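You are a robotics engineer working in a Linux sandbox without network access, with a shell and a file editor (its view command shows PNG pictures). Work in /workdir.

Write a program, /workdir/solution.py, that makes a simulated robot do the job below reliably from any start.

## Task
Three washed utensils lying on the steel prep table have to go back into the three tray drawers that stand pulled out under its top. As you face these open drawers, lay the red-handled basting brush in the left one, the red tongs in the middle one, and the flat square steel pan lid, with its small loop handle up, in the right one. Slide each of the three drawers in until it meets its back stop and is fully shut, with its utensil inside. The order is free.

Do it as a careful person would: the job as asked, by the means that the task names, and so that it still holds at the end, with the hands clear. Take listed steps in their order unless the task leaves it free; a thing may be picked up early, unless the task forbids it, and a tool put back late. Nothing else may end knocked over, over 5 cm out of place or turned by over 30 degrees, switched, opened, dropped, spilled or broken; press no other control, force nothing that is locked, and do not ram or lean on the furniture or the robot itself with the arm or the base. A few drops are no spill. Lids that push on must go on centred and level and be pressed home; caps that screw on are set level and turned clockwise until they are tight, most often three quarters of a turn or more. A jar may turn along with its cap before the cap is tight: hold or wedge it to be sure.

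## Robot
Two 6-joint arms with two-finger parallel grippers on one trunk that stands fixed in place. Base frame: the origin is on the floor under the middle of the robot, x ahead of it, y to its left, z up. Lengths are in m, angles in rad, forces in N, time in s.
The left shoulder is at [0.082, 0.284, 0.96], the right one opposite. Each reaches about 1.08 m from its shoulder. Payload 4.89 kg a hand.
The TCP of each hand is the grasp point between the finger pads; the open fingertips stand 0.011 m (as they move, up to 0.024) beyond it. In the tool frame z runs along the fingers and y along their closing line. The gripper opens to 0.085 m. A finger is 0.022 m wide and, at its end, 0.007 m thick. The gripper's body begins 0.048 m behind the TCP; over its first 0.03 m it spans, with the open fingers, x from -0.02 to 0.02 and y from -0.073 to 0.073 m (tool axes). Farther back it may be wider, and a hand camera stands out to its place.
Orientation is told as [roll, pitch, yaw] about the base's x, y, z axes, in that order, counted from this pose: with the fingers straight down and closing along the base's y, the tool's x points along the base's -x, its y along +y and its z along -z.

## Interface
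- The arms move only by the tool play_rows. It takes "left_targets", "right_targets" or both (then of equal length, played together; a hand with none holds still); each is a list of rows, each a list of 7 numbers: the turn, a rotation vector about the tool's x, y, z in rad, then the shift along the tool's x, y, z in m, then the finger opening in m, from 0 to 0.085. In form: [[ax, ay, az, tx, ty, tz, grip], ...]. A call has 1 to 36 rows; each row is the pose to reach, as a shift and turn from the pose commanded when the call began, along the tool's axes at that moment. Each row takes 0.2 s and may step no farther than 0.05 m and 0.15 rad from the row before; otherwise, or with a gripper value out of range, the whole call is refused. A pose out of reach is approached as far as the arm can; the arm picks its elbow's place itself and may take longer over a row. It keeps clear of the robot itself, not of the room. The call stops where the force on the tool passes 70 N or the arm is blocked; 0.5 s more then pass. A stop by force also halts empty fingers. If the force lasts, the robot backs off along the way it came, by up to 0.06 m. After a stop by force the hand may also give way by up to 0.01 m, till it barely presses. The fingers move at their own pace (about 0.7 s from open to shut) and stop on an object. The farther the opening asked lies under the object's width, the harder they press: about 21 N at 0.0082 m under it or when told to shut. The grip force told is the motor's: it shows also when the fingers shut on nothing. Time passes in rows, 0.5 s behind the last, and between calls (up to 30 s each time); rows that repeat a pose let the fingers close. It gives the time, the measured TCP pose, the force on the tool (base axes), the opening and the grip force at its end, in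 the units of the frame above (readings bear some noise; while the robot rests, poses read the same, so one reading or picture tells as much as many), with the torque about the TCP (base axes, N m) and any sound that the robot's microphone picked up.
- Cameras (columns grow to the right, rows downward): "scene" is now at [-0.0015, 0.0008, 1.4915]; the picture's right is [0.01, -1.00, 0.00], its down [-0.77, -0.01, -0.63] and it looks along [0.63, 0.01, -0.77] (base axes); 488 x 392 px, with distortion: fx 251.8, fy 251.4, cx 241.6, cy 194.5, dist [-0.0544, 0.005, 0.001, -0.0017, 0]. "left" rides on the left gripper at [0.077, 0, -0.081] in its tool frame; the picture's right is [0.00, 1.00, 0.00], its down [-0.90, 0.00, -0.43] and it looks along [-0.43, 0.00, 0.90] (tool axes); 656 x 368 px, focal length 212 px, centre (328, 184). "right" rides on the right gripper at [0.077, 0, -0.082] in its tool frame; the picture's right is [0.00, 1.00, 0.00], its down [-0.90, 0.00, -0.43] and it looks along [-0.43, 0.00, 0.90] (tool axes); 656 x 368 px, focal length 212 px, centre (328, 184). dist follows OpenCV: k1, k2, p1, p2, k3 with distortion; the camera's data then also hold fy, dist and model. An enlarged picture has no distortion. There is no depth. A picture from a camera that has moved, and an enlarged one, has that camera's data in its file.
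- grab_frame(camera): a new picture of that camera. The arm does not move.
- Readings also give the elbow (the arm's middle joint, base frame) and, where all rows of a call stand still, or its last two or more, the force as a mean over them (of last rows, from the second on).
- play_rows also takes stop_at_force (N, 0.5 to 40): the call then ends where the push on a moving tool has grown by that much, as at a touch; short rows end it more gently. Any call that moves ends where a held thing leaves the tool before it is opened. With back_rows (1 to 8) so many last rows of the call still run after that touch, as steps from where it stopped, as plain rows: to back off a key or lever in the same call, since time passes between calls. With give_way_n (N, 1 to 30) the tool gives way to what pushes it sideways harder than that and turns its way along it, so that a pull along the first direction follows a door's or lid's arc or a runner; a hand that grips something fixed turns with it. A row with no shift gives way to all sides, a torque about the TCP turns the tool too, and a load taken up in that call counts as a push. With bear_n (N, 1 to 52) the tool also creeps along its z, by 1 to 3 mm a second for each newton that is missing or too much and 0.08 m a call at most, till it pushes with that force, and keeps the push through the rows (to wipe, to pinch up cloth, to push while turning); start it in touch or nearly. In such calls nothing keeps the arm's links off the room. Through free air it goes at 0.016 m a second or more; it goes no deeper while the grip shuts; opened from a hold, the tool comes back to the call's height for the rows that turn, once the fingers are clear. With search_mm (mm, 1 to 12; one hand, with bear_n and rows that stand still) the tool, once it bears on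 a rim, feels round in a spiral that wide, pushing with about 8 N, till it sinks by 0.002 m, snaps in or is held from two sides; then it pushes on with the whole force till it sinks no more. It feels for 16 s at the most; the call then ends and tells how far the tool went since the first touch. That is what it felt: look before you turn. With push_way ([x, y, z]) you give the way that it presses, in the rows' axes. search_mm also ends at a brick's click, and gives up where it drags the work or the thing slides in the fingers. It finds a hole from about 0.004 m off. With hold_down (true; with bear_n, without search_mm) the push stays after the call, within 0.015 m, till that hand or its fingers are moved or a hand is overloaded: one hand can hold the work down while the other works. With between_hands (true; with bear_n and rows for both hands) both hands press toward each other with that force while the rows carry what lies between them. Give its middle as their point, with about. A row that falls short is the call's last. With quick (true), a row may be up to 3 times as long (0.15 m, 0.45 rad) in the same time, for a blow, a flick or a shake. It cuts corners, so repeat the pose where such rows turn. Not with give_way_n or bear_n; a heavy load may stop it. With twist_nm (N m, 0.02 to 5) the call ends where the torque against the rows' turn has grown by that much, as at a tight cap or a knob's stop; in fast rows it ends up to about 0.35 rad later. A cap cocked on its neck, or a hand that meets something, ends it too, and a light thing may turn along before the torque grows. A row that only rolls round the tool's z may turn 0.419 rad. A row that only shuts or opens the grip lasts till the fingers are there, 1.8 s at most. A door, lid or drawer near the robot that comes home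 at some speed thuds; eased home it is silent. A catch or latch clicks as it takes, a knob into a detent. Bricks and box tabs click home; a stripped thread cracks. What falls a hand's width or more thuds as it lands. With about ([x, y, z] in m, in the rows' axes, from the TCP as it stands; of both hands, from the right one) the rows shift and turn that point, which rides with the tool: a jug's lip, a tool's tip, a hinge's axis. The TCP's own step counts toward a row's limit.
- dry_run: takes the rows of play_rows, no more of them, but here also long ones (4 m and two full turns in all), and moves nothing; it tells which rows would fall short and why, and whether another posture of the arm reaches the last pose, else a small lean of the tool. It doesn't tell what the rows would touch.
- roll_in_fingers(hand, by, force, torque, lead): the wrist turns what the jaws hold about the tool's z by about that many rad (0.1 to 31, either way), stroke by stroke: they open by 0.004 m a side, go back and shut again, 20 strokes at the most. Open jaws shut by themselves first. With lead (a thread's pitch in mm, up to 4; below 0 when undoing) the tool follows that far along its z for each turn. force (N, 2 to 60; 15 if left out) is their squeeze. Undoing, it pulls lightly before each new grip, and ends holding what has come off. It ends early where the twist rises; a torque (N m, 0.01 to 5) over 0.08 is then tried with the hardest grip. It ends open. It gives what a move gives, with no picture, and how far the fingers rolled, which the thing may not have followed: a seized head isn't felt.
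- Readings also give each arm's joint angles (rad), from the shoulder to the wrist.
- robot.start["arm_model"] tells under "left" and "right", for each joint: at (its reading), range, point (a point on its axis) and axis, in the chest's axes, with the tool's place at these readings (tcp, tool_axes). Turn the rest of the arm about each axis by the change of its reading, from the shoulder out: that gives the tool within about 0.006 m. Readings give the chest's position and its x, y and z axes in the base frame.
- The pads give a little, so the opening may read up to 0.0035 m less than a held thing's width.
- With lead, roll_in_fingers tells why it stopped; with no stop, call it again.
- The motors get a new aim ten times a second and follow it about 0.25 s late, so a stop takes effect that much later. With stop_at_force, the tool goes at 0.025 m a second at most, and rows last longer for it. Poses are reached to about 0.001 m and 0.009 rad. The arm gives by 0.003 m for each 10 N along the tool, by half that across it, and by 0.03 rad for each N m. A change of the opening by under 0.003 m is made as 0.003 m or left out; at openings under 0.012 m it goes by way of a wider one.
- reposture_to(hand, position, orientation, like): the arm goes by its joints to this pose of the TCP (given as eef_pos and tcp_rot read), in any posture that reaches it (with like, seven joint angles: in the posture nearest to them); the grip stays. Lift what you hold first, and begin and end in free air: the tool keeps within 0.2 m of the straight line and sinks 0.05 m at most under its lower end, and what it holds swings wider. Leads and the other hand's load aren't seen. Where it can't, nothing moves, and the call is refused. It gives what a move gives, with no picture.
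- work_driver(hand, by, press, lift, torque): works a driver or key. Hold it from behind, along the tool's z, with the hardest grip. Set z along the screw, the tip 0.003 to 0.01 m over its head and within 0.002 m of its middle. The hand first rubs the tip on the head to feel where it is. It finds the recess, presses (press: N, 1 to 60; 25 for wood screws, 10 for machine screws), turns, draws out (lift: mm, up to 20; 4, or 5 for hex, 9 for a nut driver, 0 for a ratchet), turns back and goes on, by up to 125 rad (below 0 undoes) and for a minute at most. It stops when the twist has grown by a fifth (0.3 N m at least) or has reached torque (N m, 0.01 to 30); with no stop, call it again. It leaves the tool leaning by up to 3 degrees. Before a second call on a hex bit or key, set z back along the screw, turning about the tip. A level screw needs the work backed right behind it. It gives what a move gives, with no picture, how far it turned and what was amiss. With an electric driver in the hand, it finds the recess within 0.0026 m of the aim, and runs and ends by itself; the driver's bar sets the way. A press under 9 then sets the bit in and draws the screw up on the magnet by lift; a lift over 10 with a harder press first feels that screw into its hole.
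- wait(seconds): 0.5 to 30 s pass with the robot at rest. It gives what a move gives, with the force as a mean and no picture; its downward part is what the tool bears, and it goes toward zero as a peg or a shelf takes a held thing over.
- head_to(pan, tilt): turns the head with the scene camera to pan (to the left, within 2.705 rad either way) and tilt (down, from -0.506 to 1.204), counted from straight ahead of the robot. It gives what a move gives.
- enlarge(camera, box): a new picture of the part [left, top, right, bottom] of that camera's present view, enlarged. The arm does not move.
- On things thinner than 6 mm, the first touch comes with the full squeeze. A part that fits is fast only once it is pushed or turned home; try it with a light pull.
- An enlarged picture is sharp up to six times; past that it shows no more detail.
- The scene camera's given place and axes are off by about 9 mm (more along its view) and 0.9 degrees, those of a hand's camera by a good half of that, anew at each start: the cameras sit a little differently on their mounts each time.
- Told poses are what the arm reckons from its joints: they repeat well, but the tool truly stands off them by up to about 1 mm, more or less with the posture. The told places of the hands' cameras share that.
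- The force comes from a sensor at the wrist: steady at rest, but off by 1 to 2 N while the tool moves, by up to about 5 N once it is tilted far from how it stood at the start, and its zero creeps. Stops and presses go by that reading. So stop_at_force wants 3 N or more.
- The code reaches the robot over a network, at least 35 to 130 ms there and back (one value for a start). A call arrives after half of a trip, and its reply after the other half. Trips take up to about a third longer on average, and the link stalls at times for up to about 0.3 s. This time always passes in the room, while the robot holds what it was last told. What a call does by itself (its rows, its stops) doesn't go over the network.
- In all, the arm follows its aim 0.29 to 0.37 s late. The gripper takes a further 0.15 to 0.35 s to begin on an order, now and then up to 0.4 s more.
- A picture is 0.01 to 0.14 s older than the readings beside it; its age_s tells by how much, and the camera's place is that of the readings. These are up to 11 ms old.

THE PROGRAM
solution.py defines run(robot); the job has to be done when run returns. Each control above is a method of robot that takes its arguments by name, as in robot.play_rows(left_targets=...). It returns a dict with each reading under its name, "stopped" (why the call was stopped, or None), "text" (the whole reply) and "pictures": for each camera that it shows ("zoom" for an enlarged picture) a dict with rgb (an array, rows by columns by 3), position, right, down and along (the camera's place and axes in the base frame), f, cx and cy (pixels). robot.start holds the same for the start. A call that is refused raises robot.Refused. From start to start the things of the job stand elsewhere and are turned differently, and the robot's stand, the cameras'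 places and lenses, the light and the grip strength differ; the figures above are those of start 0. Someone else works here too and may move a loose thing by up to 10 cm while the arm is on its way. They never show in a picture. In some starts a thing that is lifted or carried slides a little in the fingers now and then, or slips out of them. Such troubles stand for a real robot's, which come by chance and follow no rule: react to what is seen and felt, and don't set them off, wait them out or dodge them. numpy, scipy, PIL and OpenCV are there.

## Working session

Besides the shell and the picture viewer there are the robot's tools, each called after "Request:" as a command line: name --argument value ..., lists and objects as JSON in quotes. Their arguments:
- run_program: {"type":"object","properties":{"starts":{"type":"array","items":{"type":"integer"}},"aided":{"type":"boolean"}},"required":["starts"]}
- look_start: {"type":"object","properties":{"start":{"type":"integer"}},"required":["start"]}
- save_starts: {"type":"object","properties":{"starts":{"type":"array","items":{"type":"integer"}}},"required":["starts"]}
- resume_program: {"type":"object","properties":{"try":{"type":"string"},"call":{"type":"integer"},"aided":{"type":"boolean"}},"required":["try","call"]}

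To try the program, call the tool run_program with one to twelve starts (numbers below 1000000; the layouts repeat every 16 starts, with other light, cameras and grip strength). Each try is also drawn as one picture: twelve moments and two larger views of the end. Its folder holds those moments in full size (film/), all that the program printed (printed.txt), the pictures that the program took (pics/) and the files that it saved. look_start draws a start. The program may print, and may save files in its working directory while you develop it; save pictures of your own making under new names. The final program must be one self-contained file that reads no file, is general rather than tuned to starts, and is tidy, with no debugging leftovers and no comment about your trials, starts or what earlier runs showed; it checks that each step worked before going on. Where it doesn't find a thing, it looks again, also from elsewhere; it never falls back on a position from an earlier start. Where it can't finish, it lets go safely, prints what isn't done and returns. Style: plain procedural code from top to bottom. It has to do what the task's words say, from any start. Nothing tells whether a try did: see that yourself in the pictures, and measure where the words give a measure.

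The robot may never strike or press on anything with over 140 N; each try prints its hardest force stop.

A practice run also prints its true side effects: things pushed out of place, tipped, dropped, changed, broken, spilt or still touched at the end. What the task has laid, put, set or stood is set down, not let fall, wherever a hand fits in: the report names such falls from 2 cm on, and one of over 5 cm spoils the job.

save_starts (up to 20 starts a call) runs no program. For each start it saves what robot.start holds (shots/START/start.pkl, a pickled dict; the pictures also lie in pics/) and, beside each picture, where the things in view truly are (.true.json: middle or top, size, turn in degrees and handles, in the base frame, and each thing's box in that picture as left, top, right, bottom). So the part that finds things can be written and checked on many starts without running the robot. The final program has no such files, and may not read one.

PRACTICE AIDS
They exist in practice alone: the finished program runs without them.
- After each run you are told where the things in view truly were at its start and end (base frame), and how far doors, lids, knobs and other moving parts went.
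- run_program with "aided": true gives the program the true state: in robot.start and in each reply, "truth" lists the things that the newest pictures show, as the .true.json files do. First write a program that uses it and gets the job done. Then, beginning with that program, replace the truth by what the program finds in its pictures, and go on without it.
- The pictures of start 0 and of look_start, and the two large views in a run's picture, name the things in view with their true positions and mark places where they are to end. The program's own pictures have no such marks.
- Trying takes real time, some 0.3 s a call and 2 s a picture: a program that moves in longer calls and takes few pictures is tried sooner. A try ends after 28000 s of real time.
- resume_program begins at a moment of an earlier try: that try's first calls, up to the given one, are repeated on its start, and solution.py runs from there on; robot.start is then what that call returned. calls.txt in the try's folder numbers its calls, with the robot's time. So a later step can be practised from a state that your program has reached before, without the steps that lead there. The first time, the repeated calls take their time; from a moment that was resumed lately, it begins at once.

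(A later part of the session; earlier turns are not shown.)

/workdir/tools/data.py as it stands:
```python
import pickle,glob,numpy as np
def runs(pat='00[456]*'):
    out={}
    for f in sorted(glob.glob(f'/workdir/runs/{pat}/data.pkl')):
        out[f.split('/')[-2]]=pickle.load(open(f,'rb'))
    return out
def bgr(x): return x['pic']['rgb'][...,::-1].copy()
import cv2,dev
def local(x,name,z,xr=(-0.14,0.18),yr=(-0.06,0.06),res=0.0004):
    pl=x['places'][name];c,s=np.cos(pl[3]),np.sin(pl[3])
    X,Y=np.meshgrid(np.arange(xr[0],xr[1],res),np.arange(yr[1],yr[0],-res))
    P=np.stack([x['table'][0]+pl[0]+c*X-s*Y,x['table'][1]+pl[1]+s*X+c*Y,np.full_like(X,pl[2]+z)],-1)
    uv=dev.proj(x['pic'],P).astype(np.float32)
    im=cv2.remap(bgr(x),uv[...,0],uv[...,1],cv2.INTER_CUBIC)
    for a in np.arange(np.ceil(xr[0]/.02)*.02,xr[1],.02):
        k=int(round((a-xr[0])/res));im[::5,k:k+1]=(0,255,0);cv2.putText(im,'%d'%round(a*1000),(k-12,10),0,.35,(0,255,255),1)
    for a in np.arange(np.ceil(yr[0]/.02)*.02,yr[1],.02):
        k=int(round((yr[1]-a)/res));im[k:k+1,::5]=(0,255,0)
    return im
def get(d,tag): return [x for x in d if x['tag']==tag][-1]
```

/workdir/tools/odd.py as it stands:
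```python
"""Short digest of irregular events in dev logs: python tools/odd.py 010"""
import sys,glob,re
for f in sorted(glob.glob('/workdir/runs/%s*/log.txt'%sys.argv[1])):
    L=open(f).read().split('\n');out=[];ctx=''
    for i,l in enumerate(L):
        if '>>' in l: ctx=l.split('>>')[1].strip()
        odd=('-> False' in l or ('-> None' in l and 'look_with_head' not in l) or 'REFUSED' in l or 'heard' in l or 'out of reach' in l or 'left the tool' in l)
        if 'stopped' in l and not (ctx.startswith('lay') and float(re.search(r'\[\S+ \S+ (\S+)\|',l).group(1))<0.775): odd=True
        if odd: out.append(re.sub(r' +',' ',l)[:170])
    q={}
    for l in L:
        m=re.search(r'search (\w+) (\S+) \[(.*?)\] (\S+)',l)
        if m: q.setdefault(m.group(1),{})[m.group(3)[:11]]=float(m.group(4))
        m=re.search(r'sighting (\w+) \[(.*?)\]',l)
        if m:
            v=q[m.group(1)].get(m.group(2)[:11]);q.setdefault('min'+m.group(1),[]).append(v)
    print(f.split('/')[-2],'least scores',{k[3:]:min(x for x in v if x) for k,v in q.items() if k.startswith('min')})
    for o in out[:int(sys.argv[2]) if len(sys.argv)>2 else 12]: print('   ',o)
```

Request:
run_program --starts '[40,25,26,27,28,29,30,31]' --aided true

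```text
start 40: the program ran to its end; ended at 357 s after 143 calls; force stops 0; side effects: none; picture: runs/011_start40/film.png
truly, at the start (base frame, m): basting brush middle [0.805, 0.439, 0.887], turned 0.0 degrees; tool drawer tray top [0.7, 0.435, 0.719], turned -90.0 degrees; tool drawer middle [0.604, 0.435, 0.753], slid to 0.3 (shut 0.0, open 0.368); tongs middle [0.856, 0.583, 0.895], turned -20.0 degrees; scoop drawer tray top [0.7, -0.022, 0.719], turned -90.0 degrees; scoop drawer middle [0.604, -0.022, 0.753], slid to 0.3 (shut 0.0, open 0.368); sixth-size pan lid middle [0.815, -0.509, 0.898], turned -80.0 degrees; lid drawer tray top [0.7, -0.479, 0.719], turned -90.0 degrees; lid drawer middle [0.604, -0.479, 0.753], slid to 0.3 (shut 0.0, open 0.368); spinner crank middle [0.785, -0.213, 1.114], turned to -0.0 degrees (shut 0.0, open 360.0); mug middle [0.83, 0.234, 0.926], turned -90.0 degrees; salad spinner middle [0.862, -0.17, 0.985], turned -90.0 degrees; spinner basket middle [0.87, -0.17, 0.936], turned to -0.0 degrees (shut 0.0, open 360.0); wet radish middle [0.788, 0.074, 0.893], turned -90.0 degrees; scraper middle [0.69, 0.285, 0.729], turned 0.0 degrees; wet radish middle [0.787, 0.031, 0.893], turned -89.0 degrees
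truly, at the end (base frame, m): basting brush middle [0.931, 0.377, 0.726], turned 10.0 degrees; tool drawer middle [0.904, 0.435, 0.753], slid to -0.0 (shut 0.0, open 0.368); tongs middle [0.944, -0.021, 0.734], turned 21.0 degrees; scoop drawer middle [0.904, -0.022, 0.753], slid to -0.0 (shut 0.0, open 0.368); sixth-size pan lid middle [0.911, -0.478, 0.737], turned -90.0 degrees; lid drawer middle [0.904, -0.479, 0.753], slid to -0.0 (shut 0.0, open 0.368)
truly, parts that move: tool drawer slides from 0 (shut) to 368 (open) mm: 300 at the start, -0 to 300 on the way, -0 at the end; scoop drawer slides from 0 (shut) to 368 (open) mm: 300 at the start, -0 to 300 on the way, -0 at the end; lid drawer slides from 0 (shut) to 368 (open) mm: 300 at the start, -0 to 300 on the way, -0 at the end; spinner crank turns from 0 (shut) to 360 (open) degrees: -0 at the start, -0 to -0 on the way, -0 at the end; spinner basket turns from 0 (shut) to 360 (open) degrees: -0 at the start, -0 to -0 on the way, -0 at the end; microwave power dial turns from 0 (shut) to 180 (open) degrees: 180 at the start, 180 to 180 on the way, 180 at the end; microwave timer dial turns from 0 (shut) to 300 (open) degrees: 0 at the start, 0 to 0 on the way, 0 at the end; microwave door turns from 0 (shut) to 100 (open) degrees: 0 at the start, 0 to 0 on the way, 0 at the end
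The utensils are in their drawers, and these are shut.

start 25: the program ran to its end; ended at 357 s after 135 calls; force stops 0; side effects: none; picture: runs/011_start25/film.png
truly, at the start (base frame, m): basting brush middle [0.982, 0.335, 0.887], turned 158.0 degrees; tool drawer tray top [0.85, 0.385, 0.719], turned -90.0 degrees; tool drawer middle [0.754, 0.385, 0.753], slid to 0.3 (shut 0.0, open 0.368); tongs middle [0.974, 0.527, 0.895], turned -150.0 degrees; scoop drawer tray top [0.85, -0.072, 0.719], turned -90.0 degrees; scoop drawer middle [0.754, -0.072, 0.753], slid to 0.3 (shut 0.0, open 0.368); sixth-size pan lid middle [0.991, -0.64, 0.898], turned 106.0 degrees; lid drawer tray top [0.85, -0.529, 0.719], turned -90.0 degrees; lid drawer middle [0.754, -0.529, 0.753], slid to 0.3 (shut 0.0, open 0.368); spinner crank middle [0.935, -0.263, 1.114], turned to -0.0 degrees (shut 0.0, open 360.0)
truly, at the end (base frame, m): tool drawer middle [1.054, 0.385, 0.753], slid to -0.0 (shut 0.0, open 0.368); tongs middle [1.091, -0.094, 0.734], turned -161.0 degrees; scoop drawer middle [1.054, -0.072, 0.753], slid to -0.0 (shut 0.0, open 0.368); sixth-size pan lid middle [1.059, -0.538, 0.737], turned 89.0 degrees; lid drawer middle [1.054, -0.529, 0.753], slid to -0.0 (shut 0.0, open 0.368)
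truly, parts that move: tool drawer slides from 0 (shut) to 368 (open) mm: 300 at the start, -0 to 300 on the way, -0 at the end; scoop drawer slides from 0 (shut) to 368 (open) mm: 300 at the start, -0 to 300 on the way, -0 at the end; lid drawer slides from 0 (shut) to 368 (open) mm: 300 at the start, -0 to 300 on the way, -0 at the end; spinner crank turns from 0 (shut) to 360 (open) degrees: -0 at the start, -0 to -0 on the way, -0 at the end; microwave power dial turns from 0 (shut) to 180 (open) degrees: 180 at the start, 180 to 180 on the way, 180 at the end; microwave timer dial turns from 0 (shut) to 300 (open) degrees: 0 at the start, 0 to 0 on the way, 0 at the end; microwave door turns from 0 (shut) to 100 (open) degrees: 0 at the start, 0 to 0 on the way, 0 at the end; microwave turntable turns from 0 (shut) to 90 (open) degrees: 0 at the start, 0 to 0 on the way, 0 at the end
The utensils are in their drawers, and these are shut.

start 26: the program ran to its end; ended at 324 s after 121 calls; force stops 0; side effects: none; picture: runs/011_start26/film.png
truly, at the start (base frame, m): basting brush middle [0.943, 0.403, 0.887], turned 165.0 degrees; tool drawer tray top [0.8, 0.435, 0.719], turned -90.0 degrees; tool drawer middle [0.704, 0.435, 0.753], slid to 0.3 (shut 0.0, open 0.368); tongs middle [0.958, 0.617, 0.895], turned 162.0 degrees; scoop drawer tray top [0.8, -0.022, 0.719], turned -90.0 degrees; scoop drawer middle [0.704, -0.022, 0.753], slid to 0.3 (shut 0.0, open 0.368); sixth-size pan lid middle [0.98, -0.616, 0.898], turned 27.0 degrees; lid drawer tray top [0.8, -0.479, 0.719], turned -90.0 degrees; lid drawer middle [0.704, -0.479, 0.753], slid to 0.3 (shut 0.0, open 0.368); spinner crank middle [0.885, -0.213, 1.114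], turned to -0.0 degrees (shut 0.0, open 360.0); salad spinner middle [0.962, -0.17, 0.985], turned -90.0 degrees; spinner basket middle [0.97, -0.17, 0.936], turned to -0.0 degrees (shut 0.0, open 360.0); ladle middle [0.8, -0.142, 0.763], turned 0.0 degrees; wet radish middle [0.896, 0.0, 0.894], turned -83.0 degrees; wet radish middle [0.887, 0.031, 0.893], turned -89.0 degrees; wet radish middle [0.888, 0.074, 0.893], turned -90.0 degrees
truly, at the end (base frame, m): tool drawer middle [1.004, 0.435, 0.753], slid to -0.0 (shut 0.0, open 0.368); tongs middle [1.042, -0.041, 0.734], turned -159.0 degrees; scoop drawer middle [1.004, -0.022, 0.753], slid to -0.0 (shut 0.0, open 0.368); sixth-size pan lid middle [1.009, -0.478, 0.737], turned 90.0 degrees; lid drawer middle [1.004, -0.479, 0.753], slid to -0.0 (shut 0.0, open 0.368)
truly, parts that move: tool drawer slides from 0 (shut) to 368 (open) mm: 300 at the start, -0 to 300 on the way, -0 at the end; scoop drawer slides from 0 (shut) to 368 (open) mm: 300 at the start, -0 to 300 on the way, -0 at the end; lid drawer slides from 0 (shut) to 368 (open) mm: 300 at the start, 0 to 300 on the way, -0 at the end; spinner crank turns from 0 (shut) to 360 (open) degrees: -0 at the start, -0 to -0 on the way, -0 at the end; spinner basket turns from 0 (shut) to 360 (open) degrees: -0 at the start, -0 to -0 on the way, -0 at the end; microwave power dial turns from 0 (shut) to 180 (open) degrees: 180 at the start, 180 to 180 on the way, 180 at the end; microwave timer dial turns from 0 (shut) to 300 (open) degrees: 0 at the start, 0 to 0 on the way, 0 at the end; microwave door turns from 0 (shut) to 100 (open) degrees: 0 at the start, 0 to 0 on the way, 0 at the end
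The utensils are in their drawers, and these are shut.

start 27: the program ran to its end; ended at 393 s after 148 calls; force stops 0; side effects: basting brush was dropped, not set down; basting brush was let fall 6 cm into its place; picture: runs/011_start27/film.png
truly, at the start (base frame, m): basting brush middle [0.954, 0.33, 0.887], turned 6.0 degrees; tool drawer tray top [0.85, 0.385, 0.719], turned -90.0 degrees; tool drawer middle [0.754, 0.385, 0.753], slid to 0.3 (shut 0.0, open 0.368); tongs middle [1.0, 0.542, 0.895], turned -42.0 degrees; scoop drawer tray top [0.85, -0.072, 0.719], turned -90.0 degrees; scoop drawer middle [0.754, -0.072, 0.753], slid to 0.3 (shut 0.0, open 0.368); sixth-size pan lid middle [1.021, -0.47, 0.898], turned 96.0 degrees; lid drawer tray top [0.85, -0.529, 0.719], turned -90.0 degrees; lid drawer middle [0.754, -0.529, 0.753], slid to 0.3 (shut 0.0, open 0.368); spinner crank middle [0.935, -0.263, 1.114], turned to -0.0 degrees (shut 0.0, open 360.0)
truly, at the end (base frame, m): basting brush middle [1.071, 0.323, 0.726], turned 10.0 degrees; tool drawer middle [1.054, 0.385, 0.753], slid to -0.0 (shut 0.0, open 0.368); tongs middle [1.099, -0.074, 0.734], turned 11.0 degrees; scoop drawer middle [1.054, -0.072, 0.753], slid to -0.0 (shut 0.0, open 0.368); sixth-size pan lid middle [1.063, -0.534, 0.737], turned 90.0 degrees; lid drawer middle [1.054, -0.529, 0.753], slid to -0.0 (shut 0.0, open 0.368)
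truly, parts that move: tool drawer slides from 0 (shut) to 368 (open) mm: 300 at the start, -0 to 300 on the way, -0 at the end; scoop drawer slides from 0 (shut) to 368 (open) mm: 300 at the start, -0 to 300 on the way, -0 at the end; lid drawer slides from 0 (shut) to 368 (open) mm: 300 at the start, -0 to 300 on the way, -0 at the end; spinner crank turns from 0 (shut) to 360 (open) degrees: -0 at the start, -0 to -0 on the way, -0 at the end; microwave power dial turns from 0 (shut) to 180 (open) degrees: 180 at the start, 180 to 180 on the way, 180 at the end; microwave timer dial turns from 0 (shut) to 300 (open) degrees: 0 at the start, 0 to 0 on the way, 0 at the end; microwave door turns from 0 (shut) to 100 (open) degrees: 0 at the start, 0 to 0 on the way, 0 at the end; microwave turntable turns from 0 (shut) to 90 (open) degrees: 0 at the start, 0 to 0 on the way, 0 at the end
The utensils are in their drawers, and these are shut.

start 28: the program ran to its end; ended at 357 s after 151 calls; force stops 0; side effects: none; picture: runs/011_start28/film.png
truly, at the start (base frame, m): basting brush middle [0.931, 0.458, 0.887], turned -9.0 degrees; tool drawer tray top [0.8, 0.536, 0.719], turned -90.0 degrees; tool drawer middle [0.704, 0.535, 0.753], slid to 0.3 (shut 0.0, open 0.368); tongs middle [1.011, 0.621, 0.895], turned -151.0 degrees; scoop drawer tray top [0.8, 0.079, 0.719], turned -90.0 degrees; scoop drawer middle [0.704, 0.078, 0.753], slid to 0.3 (shut 0.0, open 0.368); sixth-size pan lid middle [0.95, -0.324, 0.898], turned 82.0 degrees; lid drawer tray top [0.8, -0.378, 0.719], turned -90.0 degrees; lid drawer middle [0.704, -0.379, 0.753], slid to 0.3 (shut 0.0, open 0.368); spinner crank middle [0.885, -0.113, 1.114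], turned to -0.0 degrees (shut 0.0, open 360.0); mug middle [0.93, 0.334, 0.926], turned -90.0 degrees; scraper middle [0.79, 0.386, 0.729], turned 0.0 degrees
truly, at the end (base frame, m): tool drawer middle [1.004, 0.535, 0.753], slid to -0.0 (shut 0.0, open 0.368); tongs middle [1.011, 0.619, 0.895], turned -151.0 degrees; scoop drawer tray top [0.8, 0.079, 0.719], turned -90.0 degrees; scoop drawer middle [0.704, 0.078, 0.753], slid to 0.3 (shut 0.0, open 0.368); sixth-size pan lid middle [1.014, -0.375, 0.737], turned 90.0 degrees; lid drawer middle [1.004, -0.379, 0.753], slid to -0.0 (shut 0.0, open 0.368)
truly, parts that move: tool drawer slides from 0 (shut) to 368 (open) mm: 300 at the start, -0 to 300 on the way, -0 at the end; scoop drawer slides from 0 (shut) to 368 (open) mm: 300 at the start, 300 to 300 on the way, 300 at the end; lid drawer slides from 0 (shut) to 368 (open) mm: 300 at the start, -0 to 300 on the way, -0 at the end; spinner crank turns from 0 (shut) to 360 (open) degrees: -0 at the start, -0 to -0 on the way, -0 at the end; microwave power dial turns from 0 (shut) to 180 (open) degrees: 180 at the start, 180 to 180 on the way, 180 at the end; microwave timer dial turns from 0 (shut) to 300 (open) degrees: 0 at the start, 0 to 0 on the way, 0 at the end; microwave door turns from 0 (shut) to 100 (open) degrees: 0 at the start, 0 to 0 on the way, -0 at the end; microwave turntable turns from 0 (shut) to 90 (open) degrees: 0 at the start, 0 to 0 on the way, 0 at the end
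Not done: the tongs has not been set down in its drawer; the middle drawer is not shut.

start 29: the program ran to its end; ended at 314 s after 126 calls; force stops 0; side effects: none; picture: runs/011_start29/film.png
truly, at the start (base frame, m): basting brush middle [0.808, 0.498, 0.887], turned 11.0 degrees; tool drawer tray top [0.7, 0.536, 0.719], turned -90.0 degrees; tool drawer middle [0.604, 0.535, 0.753], slid to 0.3 (shut 0.0, open 0.368); tongs middle [0.885, 0.615, 0.895], turned 0.0 degrees; scoop drawer tray top [0.7, 0.079, 0.719], turned -90.0 degrees; scoop drawer middle [0.604, 0.078, 0.753], slid to 0.3 (shut 0.0, open 0.368); sixth-size pan lid middle [0.837, -0.491, 0.898], turned -10.0 degrees; lid drawer tray top [0.7, -0.378, 0.719], turned -90.0 degrees; lid drawer middle [0.604, -0.379, 0.753], slid to 0.3 (shut 0.0, open 0.368); spinner crank middle [0.785, -0.113, 1.114], turned to -0.0 degrees (shut 0.0, open 360.0); salad spinner middle [0.862, -0.07, 0.985], turned -90.0 degrees; spinner basket middle [0.87, -0.07, 0.936], turned to -0.0 degrees (shut 0.0, open 360.0); wet radish middle [0.796, 0.1, 0.894], turned -83.0 degrees; wet radish middle [0.787, 0.131, 0.893], turned -89.0 degrees; wet radish middle [0.788, 0.174, 0.893], turned -90.0 degrees; ladle middle [0.7, -0.041, 0.763], turned 0.0 degrees
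truly, at the end (base frame, m): basting brush middle [0.929, 0.473, 0.726], turned 10.0 degrees; tool drawer middle [0.904, 0.535, 0.753], slid to -0.0 (shut 0.0, open 0.368); tongs middle [0.948, 0.075, 0.734], turned 10.0 degrees; scoop drawer middle [0.904, 0.078, 0.753], slid to -0.0 (shut 0.0, open 0.368); sixth-size pan lid middle [0.912, -0.38, 0.737], turned 0.0 degrees; lid drawer middle [0.904, -0.379, 0.753], slid to -0.0 (shut 0.0, open 0.368)
truly, parts that move: tool drawer slides from 0 (shut) to 368 (open) mm: 300 at the start, -0 to 300 on the way, -0 at the end; scoop drawer slides from 0 (shut) to 368 (open) mm: 300 at the start, -0 to 300 on the way, -0 at the end; lid drawer slides from 0 (shut) to 368 (open) mm: 300 at the start, -0 to 300 on the way, -0 at the end; spinner crank turns from 0 (shut) to 360 (open) degrees: -0 at the start, -0 to -0 on the way, -0 at the end; spinner basket turns from 0 (shut) to 360 (open) degrees: -0 at the start, -0 to -0 on the way, -0 at the end; microwave timer dial turns from 0 (shut) to 300 (open) degrees: 0 at the start, 0 to 0 on the way, 0 at the end; microwave power dial turns from 0 (shut) to 180 (open) degrees: 180 at the start, 180 to 180 on the way, 180 at the end; microwave door turns from 0 (shut) to 100 (open) degrees: 0 at the start, 0 to 0 on the way, 0 at the end
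The utensils are in their drawers, and these are shut.

start 30: the program ran to its end; ended at 310 s after 117 calls; force stops 0; side effects: none; picture: runs/011_start30/film.png
truly, at the start (base frame, m): basting brush middle [0.9, 0.404, 0.887], turned 88.0 degrees; tool drawer tray top [0.85, 0.385, 0.719], turned -90.0 degrees; tool drawer middle [0.754, 0.385, 0.753], slid to 0.3 (shut 0.0, open 0.368); tongs middle [1.04, 0.555, 0.895], turned -122.0 degrees; scoop drawer tray top [0.85, -0.072, 0.719], turned -90.0 degrees; scoop drawer middle [0.754, -0.072, 0.753], slid to 0.3 (shut 0.0, open 0.368); sixth-size pan lid middle [1.027, -0.468, 0.898], turned -64.0 degrees; lid drawer tray top [0.85, -0.529, 0.719], turned -90.0 degrees; lid drawer middle [0.754, -0.529, 0.753], slid to 0.3 (shut 0.0, open 0.368); spinner crank middle [0.935, -0.263, 1.114], turned to -0.0 degrees (shut 0.0, open 360.0); salad spinner middle [1.012, -0.22, 0.985], turned -90.0 degrees; spinner basket middle [1.02, -0.22, 0.936], turned to -0.0 degrees (shut 0.0, open 360.0)
truly, at the end (base frame, m): tool drawer middle [1.054, 0.385, 0.753], slid to -0.0 (shut 0.0, open 0.368); tongs middle [1.104, -0.105, 0.734], turned 178.0 degrees; scoop drawer middle [1.054, -0.072, 0.753], slid to -0.0 (shut 0.0, open 0.368); sixth-size pan lid middle [1.063, -0.53, 0.737], turned -89.0 degrees; lid drawer middle [1.054, -0.529, 0.753], slid to -0.0 (shut 0.0, open 0.368)
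truly, parts that move: tool drawer slides from 0 (shut) to 368 (open) mm: 300 at the start, -0 to 300 on the way, -0 at the end; scoop drawer slides from 0 (shut) to 368 (open) mm: 300 at the start, -0 to 300 on the way, -0 at the end; lid drawer slides from 0 (shut) to 368 (open) mm: 300 at the start, -0 to 300 on the way, -0 at the end; spinner crank turns from 0 (shut) to 360 (open) degrees: -0 at the start, -0 to -0 on the way, -0 at the end; spinner basket turns from 0 (shut) to 360 (open) degrees: -0 at the start, -0 to -0 on the way, -0 at the end; microwave power dial turns from 0 (shut) to 180 (open) degrees: 180 at the start, 180 to 180 on the way, 180 at the end; microwave timer dial turns from 0 (shut) to 300 (open) degrees: 0 at the start, 0 to 0 on the way, 0 at the end; microwave door turns from 0 (shut) to 100 (open) degrees: 0 at the start, 0 to 0 on the way, 0 at the end
The utensils are in their drawers, and these are shut.

start 31: the program ran to its end; ended at 310 s after 115 calls; force stops 0; side effects: none; picture: runs/011_start31/film.png
truly, at the start (base frame, m): basting brush middle [1.055, 0.389, 0.887], turned 0.0 degrees; tool drawer tray top [0.95, 0.385, 0.719], turned -90.0 degrees; tool drawer middle [0.854, 0.385, 0.753], slid to 0.3 (shut 0.0, open 0.368); tongs middle [1.126, 0.475, 0.895], turned 5.0 degrees; scoop drawer tray top [0.95, -0.072, 0.719], turned -90.0 degrees; scoop drawer middle [0.854, -0.072, 0.753], slid to 0.3 (shut 0.0, open 0.368); sixth-size pan lid middle [1.104, -0.587, 0.898], turned -118.0 degrees; lid drawer tray top [0.95, -0.529, 0.719], turned -90.0 degrees; lid drawer middle [0.854, -0.529, 0.753], slid to 0.3 (shut 0.0, open 0.368)
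truly, at the end (base frame, m): tool drawer middle [1.154, 0.385, 0.753], slid to -0.0 (shut 0.0, open 0.368); tongs middle [1.23, -0.044, 0.734], turned -7.0 degrees; scoop drawer middle [1.154, -0.072, 0.753], slid to -0.0 (shut 0.0, open 0.368); sixth-size pan lid middle [1.197, -0.525, 0.737], turned -91.0 degrees; lid drawer middle [1.154, -0.529, 0.753], slid to -0.0 (shut 0.0, open 0.368)
truly, parts that move: tool drawer slides from 0 (shut) to 368 (open) mm: 300 at the start, -0 to 300 on the way, -0 at the end; scoop drawer slides from 0 (shut) to 368 (open) mm: 300 at the start, -0 to 300 on the way, -0 at the end; lid drawer slides from 0 (shut) to 368 (open) mm: 300 at the start, -0 to 300 on the way, -0 at the end; spinner crank turns from 0 (shut) to 360 (open) degrees: -0 at the start, -0 to -0 on the way, -0 at the end; microwave timer dial turns from 0 (shut) to 300 (open) degrees: 0 at the start, 0 to 0 on the way, 0 at the end; microwave power dial turns from 0 (shut) to 180 (open) degrees: 180 at the start, 180 to 180 on the way, 180 at the end; microwave door turns from 0 (shut) to 100 (open) degrees: 0 at the start, 0 to 0 on the way, 0 at the end; spinner basket turns from 0 (shut) to 360 (open) degrees: -0 at the start, -0 to -0 on the way, -0 at the end
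The utensils are in their drawers, and these are shut.
```

```bash
cd /workdir
python tools/odd.py 011 16
```

```text
011_start25 least scores {'brush': 0.69, 'tongs': 0.69, 'lid': 0.6}
     83.5 still_there left tongs -> False (0.3s)
     85.3 << take tongs -> False (5.8s)
011_start26 least scores {'brush': 0.68, 'tongs': 0.69, 'lid': 0.69}
011_start27 least scores {'brush': 0.67, 'tongs': 0.73, 'lid': 0.59}
     43.8 l 18 rows [-0.101 0.400 0.950| 8 -0 10] w0.0000 [ 0.9 -0.5 0.2] stopped in row 10 (left hand): the held thing left the tool; the commanded 
     48.0 << lay brush -> False (0.0s)
     52.0 pick_plan brush left -> None (10.1s)
     205.0 still_there right lid -> False (0.4s)
     207.0 << take lid -> False (1.3s)
011_start28 least scores {'brush': 0.74, 'tongs': 0.78, 'lid': 0.7}
     93.2 l 6 rows [0.183 0.557 0.915| 29 0 25] w0.0124 [-0.9 -0.4 -1.8] 6 stopped in row 5 (left hand): the force on the tool changed by as much as w 
     95.6 l 36 rows [0.183 0.556 0.909| 29 0 25] w0.0124 [-2.9 -0.6 0.7] 6 stopped in row 3 (left hand): the force on the tool changed by as much as w 
     100.1 << lay tongs -> False (0.0s)
     103.8 find_way left -> None (0.4s)
     103.8 pick_plan tongs right -> None (0.0s)
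     103.8 << take tongs -> False (4.0s)
     127.8 l 11 rows [0.162 0.552 0.924| 7 -0 20] w0.0644 [-0.3 -0.1 0.7] 6 stopped in row 10 (left hand): the force on the tool changed by as much as 
     131.3 << take tongs -> False (8.3s)
     140.8 << take tongs -> False (3.9s)
     149.9 << take tongs -> False (4.2s)
     158.3 << take tongs -> False (3.9s)
     160.7 << put_away tongs -> False (33.5s)
     220.2 << take tongs -> False (4.3s)
     229.0 << take tongs -> False (4.1s)
     237.7 << take tongs -> False (4.2s)
     246.4 << take tongs -> False (4.3s)
011_start29 least scores {'brush': 0.66, 'tongs': 0.72, 'lid': 0.7}
     35.5 still_there left brush -> False (0.5s)
     37.7 << take brush -> False (3.8s)
011_start30 least scores {'brush': 0.65, 'tongs': 0.65, 'lid': 0.62}
011_start31 least scores {'brush': 0.73, 'tongs': 0.69, 'lid': 0.59}
011_start40 least scores {'brush': 0.66, 'tongs': 0.63, 'lid': 0.73}
     33.8 still_there left brush -> False (0.5s)
     36.1 << take brush -> False (4.5s)
     175.1 r 32 rows [-0.120 -0.458 0.826| -90 0 0] w0.0000 [ 0.2 -0.2 0.6] 6 stopped in row 27 (right hand): the held thing left the tool; the commanded 
     184.4 << lay lid -> False (0.0s)
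```

```bash
cd /workdir; grep -n -m1 -A42 ">> lay brush" runs/011_start27/log.txt | cut -c1-200
```

```text
50:  39.3 >> lay brush
51-  41.0      l  5 rows [0.072 0.402 0.928|   7  -0  10] w0.0181 [ 0.6 -0.2 -0.9] 6  
52-  41.0    find_way left -> 0.020 4 (0.0s)
53-  43.8      l 18 rows [-0.101 0.400 0.950|   8  -0  10] w0.0000 [ 0.9 -0.5  0.2]  stopped in row 10 (left hand): the held thing left the tool; the commanded  
54-  45.7      l  3 rows [-0.101 0.400 0.950|   8  -0  10] w0.0424 [ 0.5 -0.3  0.2]   
55-  48.0      l  5 rows [-0.108 0.399 0.989|   8  -0  10] w0.0424 [ 1.1 -0.9 -0.4] 12  
56-  48.0    let_go brush [-0.103 0.400 0.719|   8]
57-  48.0 << lay brush -> False (0.0s)
58-  48.0 >> find_thing brush
59-  48.0    find_way left -> 0.045 2 (0.0s)
60-  49.4      l  3 rows [-0.097 0.400 0.991|   0  -0  -0] w0.0424 [0.7 0.4 0.1]   
61-  52.0      l  3 rows [-0.097 0.399 0.991|   0  -0  -0] w0.0851 [0.7 0.2 0. ]   
62-  52.0       search brush 0.719 [-0.137 0.376 0.719| 352] 0.95
63-  52.0    sighting brush [-0.137 0.376 0.719|  -8] pic 9 truth None 0
64-  52.0 << find_thing brush -> True (0.5s)
65-  52.0 >> take brush
66-  52.0    pick_plan brush left -> None (10.1s)
67-  52.0    pick_plan brush right -> [-0.142 0.364 0.754| 172 -22 -15] cost 1.63 total 3.70 lay [-0.120 0.377 0.754| 180 -22 -15] (1.1s)
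68-  52.0    find_way left -> 0.045 2 (0.0s)
69-  67.2      l 14 rows [-0.457 0.753 1.151|   0  -0   0] w0.0851 [ 1.   0.  -0.4]   
70-  67.2    find_way right -> 0.029 4 (0.0s)
71-  72.1      r 16 rows [-0.308 -0.108 1.026|  92 -12  -8] w0.0851 [-0.6  0.1  0.4]   
72-  75.8      r 15 rows [-0.178 0.325 0.863| 172 -23 -15] w0.0851 [1.  0.7 1.2]   
73-  75.8       search brush 0.719 [-0.132 0.378 0.721| 352] 0.98
74-  75.8    sighting brush [-0.132 0.378 0.719|  -8] pic 10 truth None 0
75-  75.8    pick_plan brush left -> [-0.127 0.377 0.745|  -8   0   0] cost 0.01 total 0.66 lay [-0.100 0.397 0.745|  10   0  -0] (2.5s)
76-  75.8    find_way right -> 0.040 4 (0.0s)
77-  83.1      r 18 rows [-0.338 -0.208 1.052|  74 -10  -7] w0.0851 [-0.3  0.6  0.4]   
78-  87.4      r 13 rows [-0.457 -0.606 1.150|  -0   0   0] w0.0851 [-0.4 -0.1 -0.1]   
79-  87.4    find_way left -> 0.045 2 (0.0s)
80-  91.2      l 15 rows [-0.128 0.376 0.864|  -9   0  -0] w0.0851 [0.4 0.3 0.4]   
81-  96.0      l 20 rows [-0.127 0.377 0.786|  -8   0  -0] w0.0424 [0.2 0.  0.2] 6  
82-  96.0       search brush 0.719 [-0.139 0.378 0.719| 352] 0.89
83-  96.0    sighting brush [-0.139 0.378 0.719|  -8] pic 11 truth None 0
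84-  96.0    still_there left brush -> True (0.3s)
85-  99.2      l 11 rows [-0.127 0.376 0.745|  -8  -0   0] w0.0424 [0.2 0.7 0.1] 6  
86-  99.2    bottom
87-  99.2       search brush 0.719 [-0.139 0.376 0.718| 352] 0.67
88-  99.2    sighting brush [-0.139 0.376 0.719|  -8] pic 12 truth None 0
89- 101.5      l  3 rows [-0.127 0.376 0.745|  -8  -0   0] w0.0181 [0.4 0.5 0.2]   
90- 101.5 << take brush -> True (14.6s)
91- 101.5 >> lay brush
92- 104.4      l 11 rows [-0.127 0.377 0.786|  -9  -0   0] w0.0181 [ 0.3 -0.3 -0.9] 6  
```

```bash
cd /workdir && ls src tools runs | head -80 && wc -l src/*.py
```

```text
runs:
002_start13
003_start13
004_start0
005_start14
005_start15
005_start2
005_start4
005_start7
005_start8
006_start1
006_start10
006_start11
006_start12
006_start13
006_start3
006_start5
006_start6
006_start9
007_start4
008_start4
009_start23
010_start16
010_start17
010_start18
010_start19
010_start20
010_start21
010_start22
010_start24
011_start25
011_start26
011_start27
011_start28
011_start29
011_start30
011_start31
011_start40

src:
a_model.py
b_plan.py
c_move.py
d_see.py
e_look.py
f_job.py
z_aided.py
z_log.py

tools:
build.py
data.py
dev.py
mont.py
odd.py
summ.py
tdbg.py
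tedges.py
tfeat.py
tfing.py
thold.py
tmount.py
tplan.py
trand.py
truths.py
tsee.py
ttable.py
  190 src/a_model.py
  326 src/b_plan.py
  106 src/c_move.py
  272 src/d_see.py
  129 src/e_look.py
  150 src/f_job.py
  106 src/z_aided.py
   70 src/z_log.py
 1349 total
```

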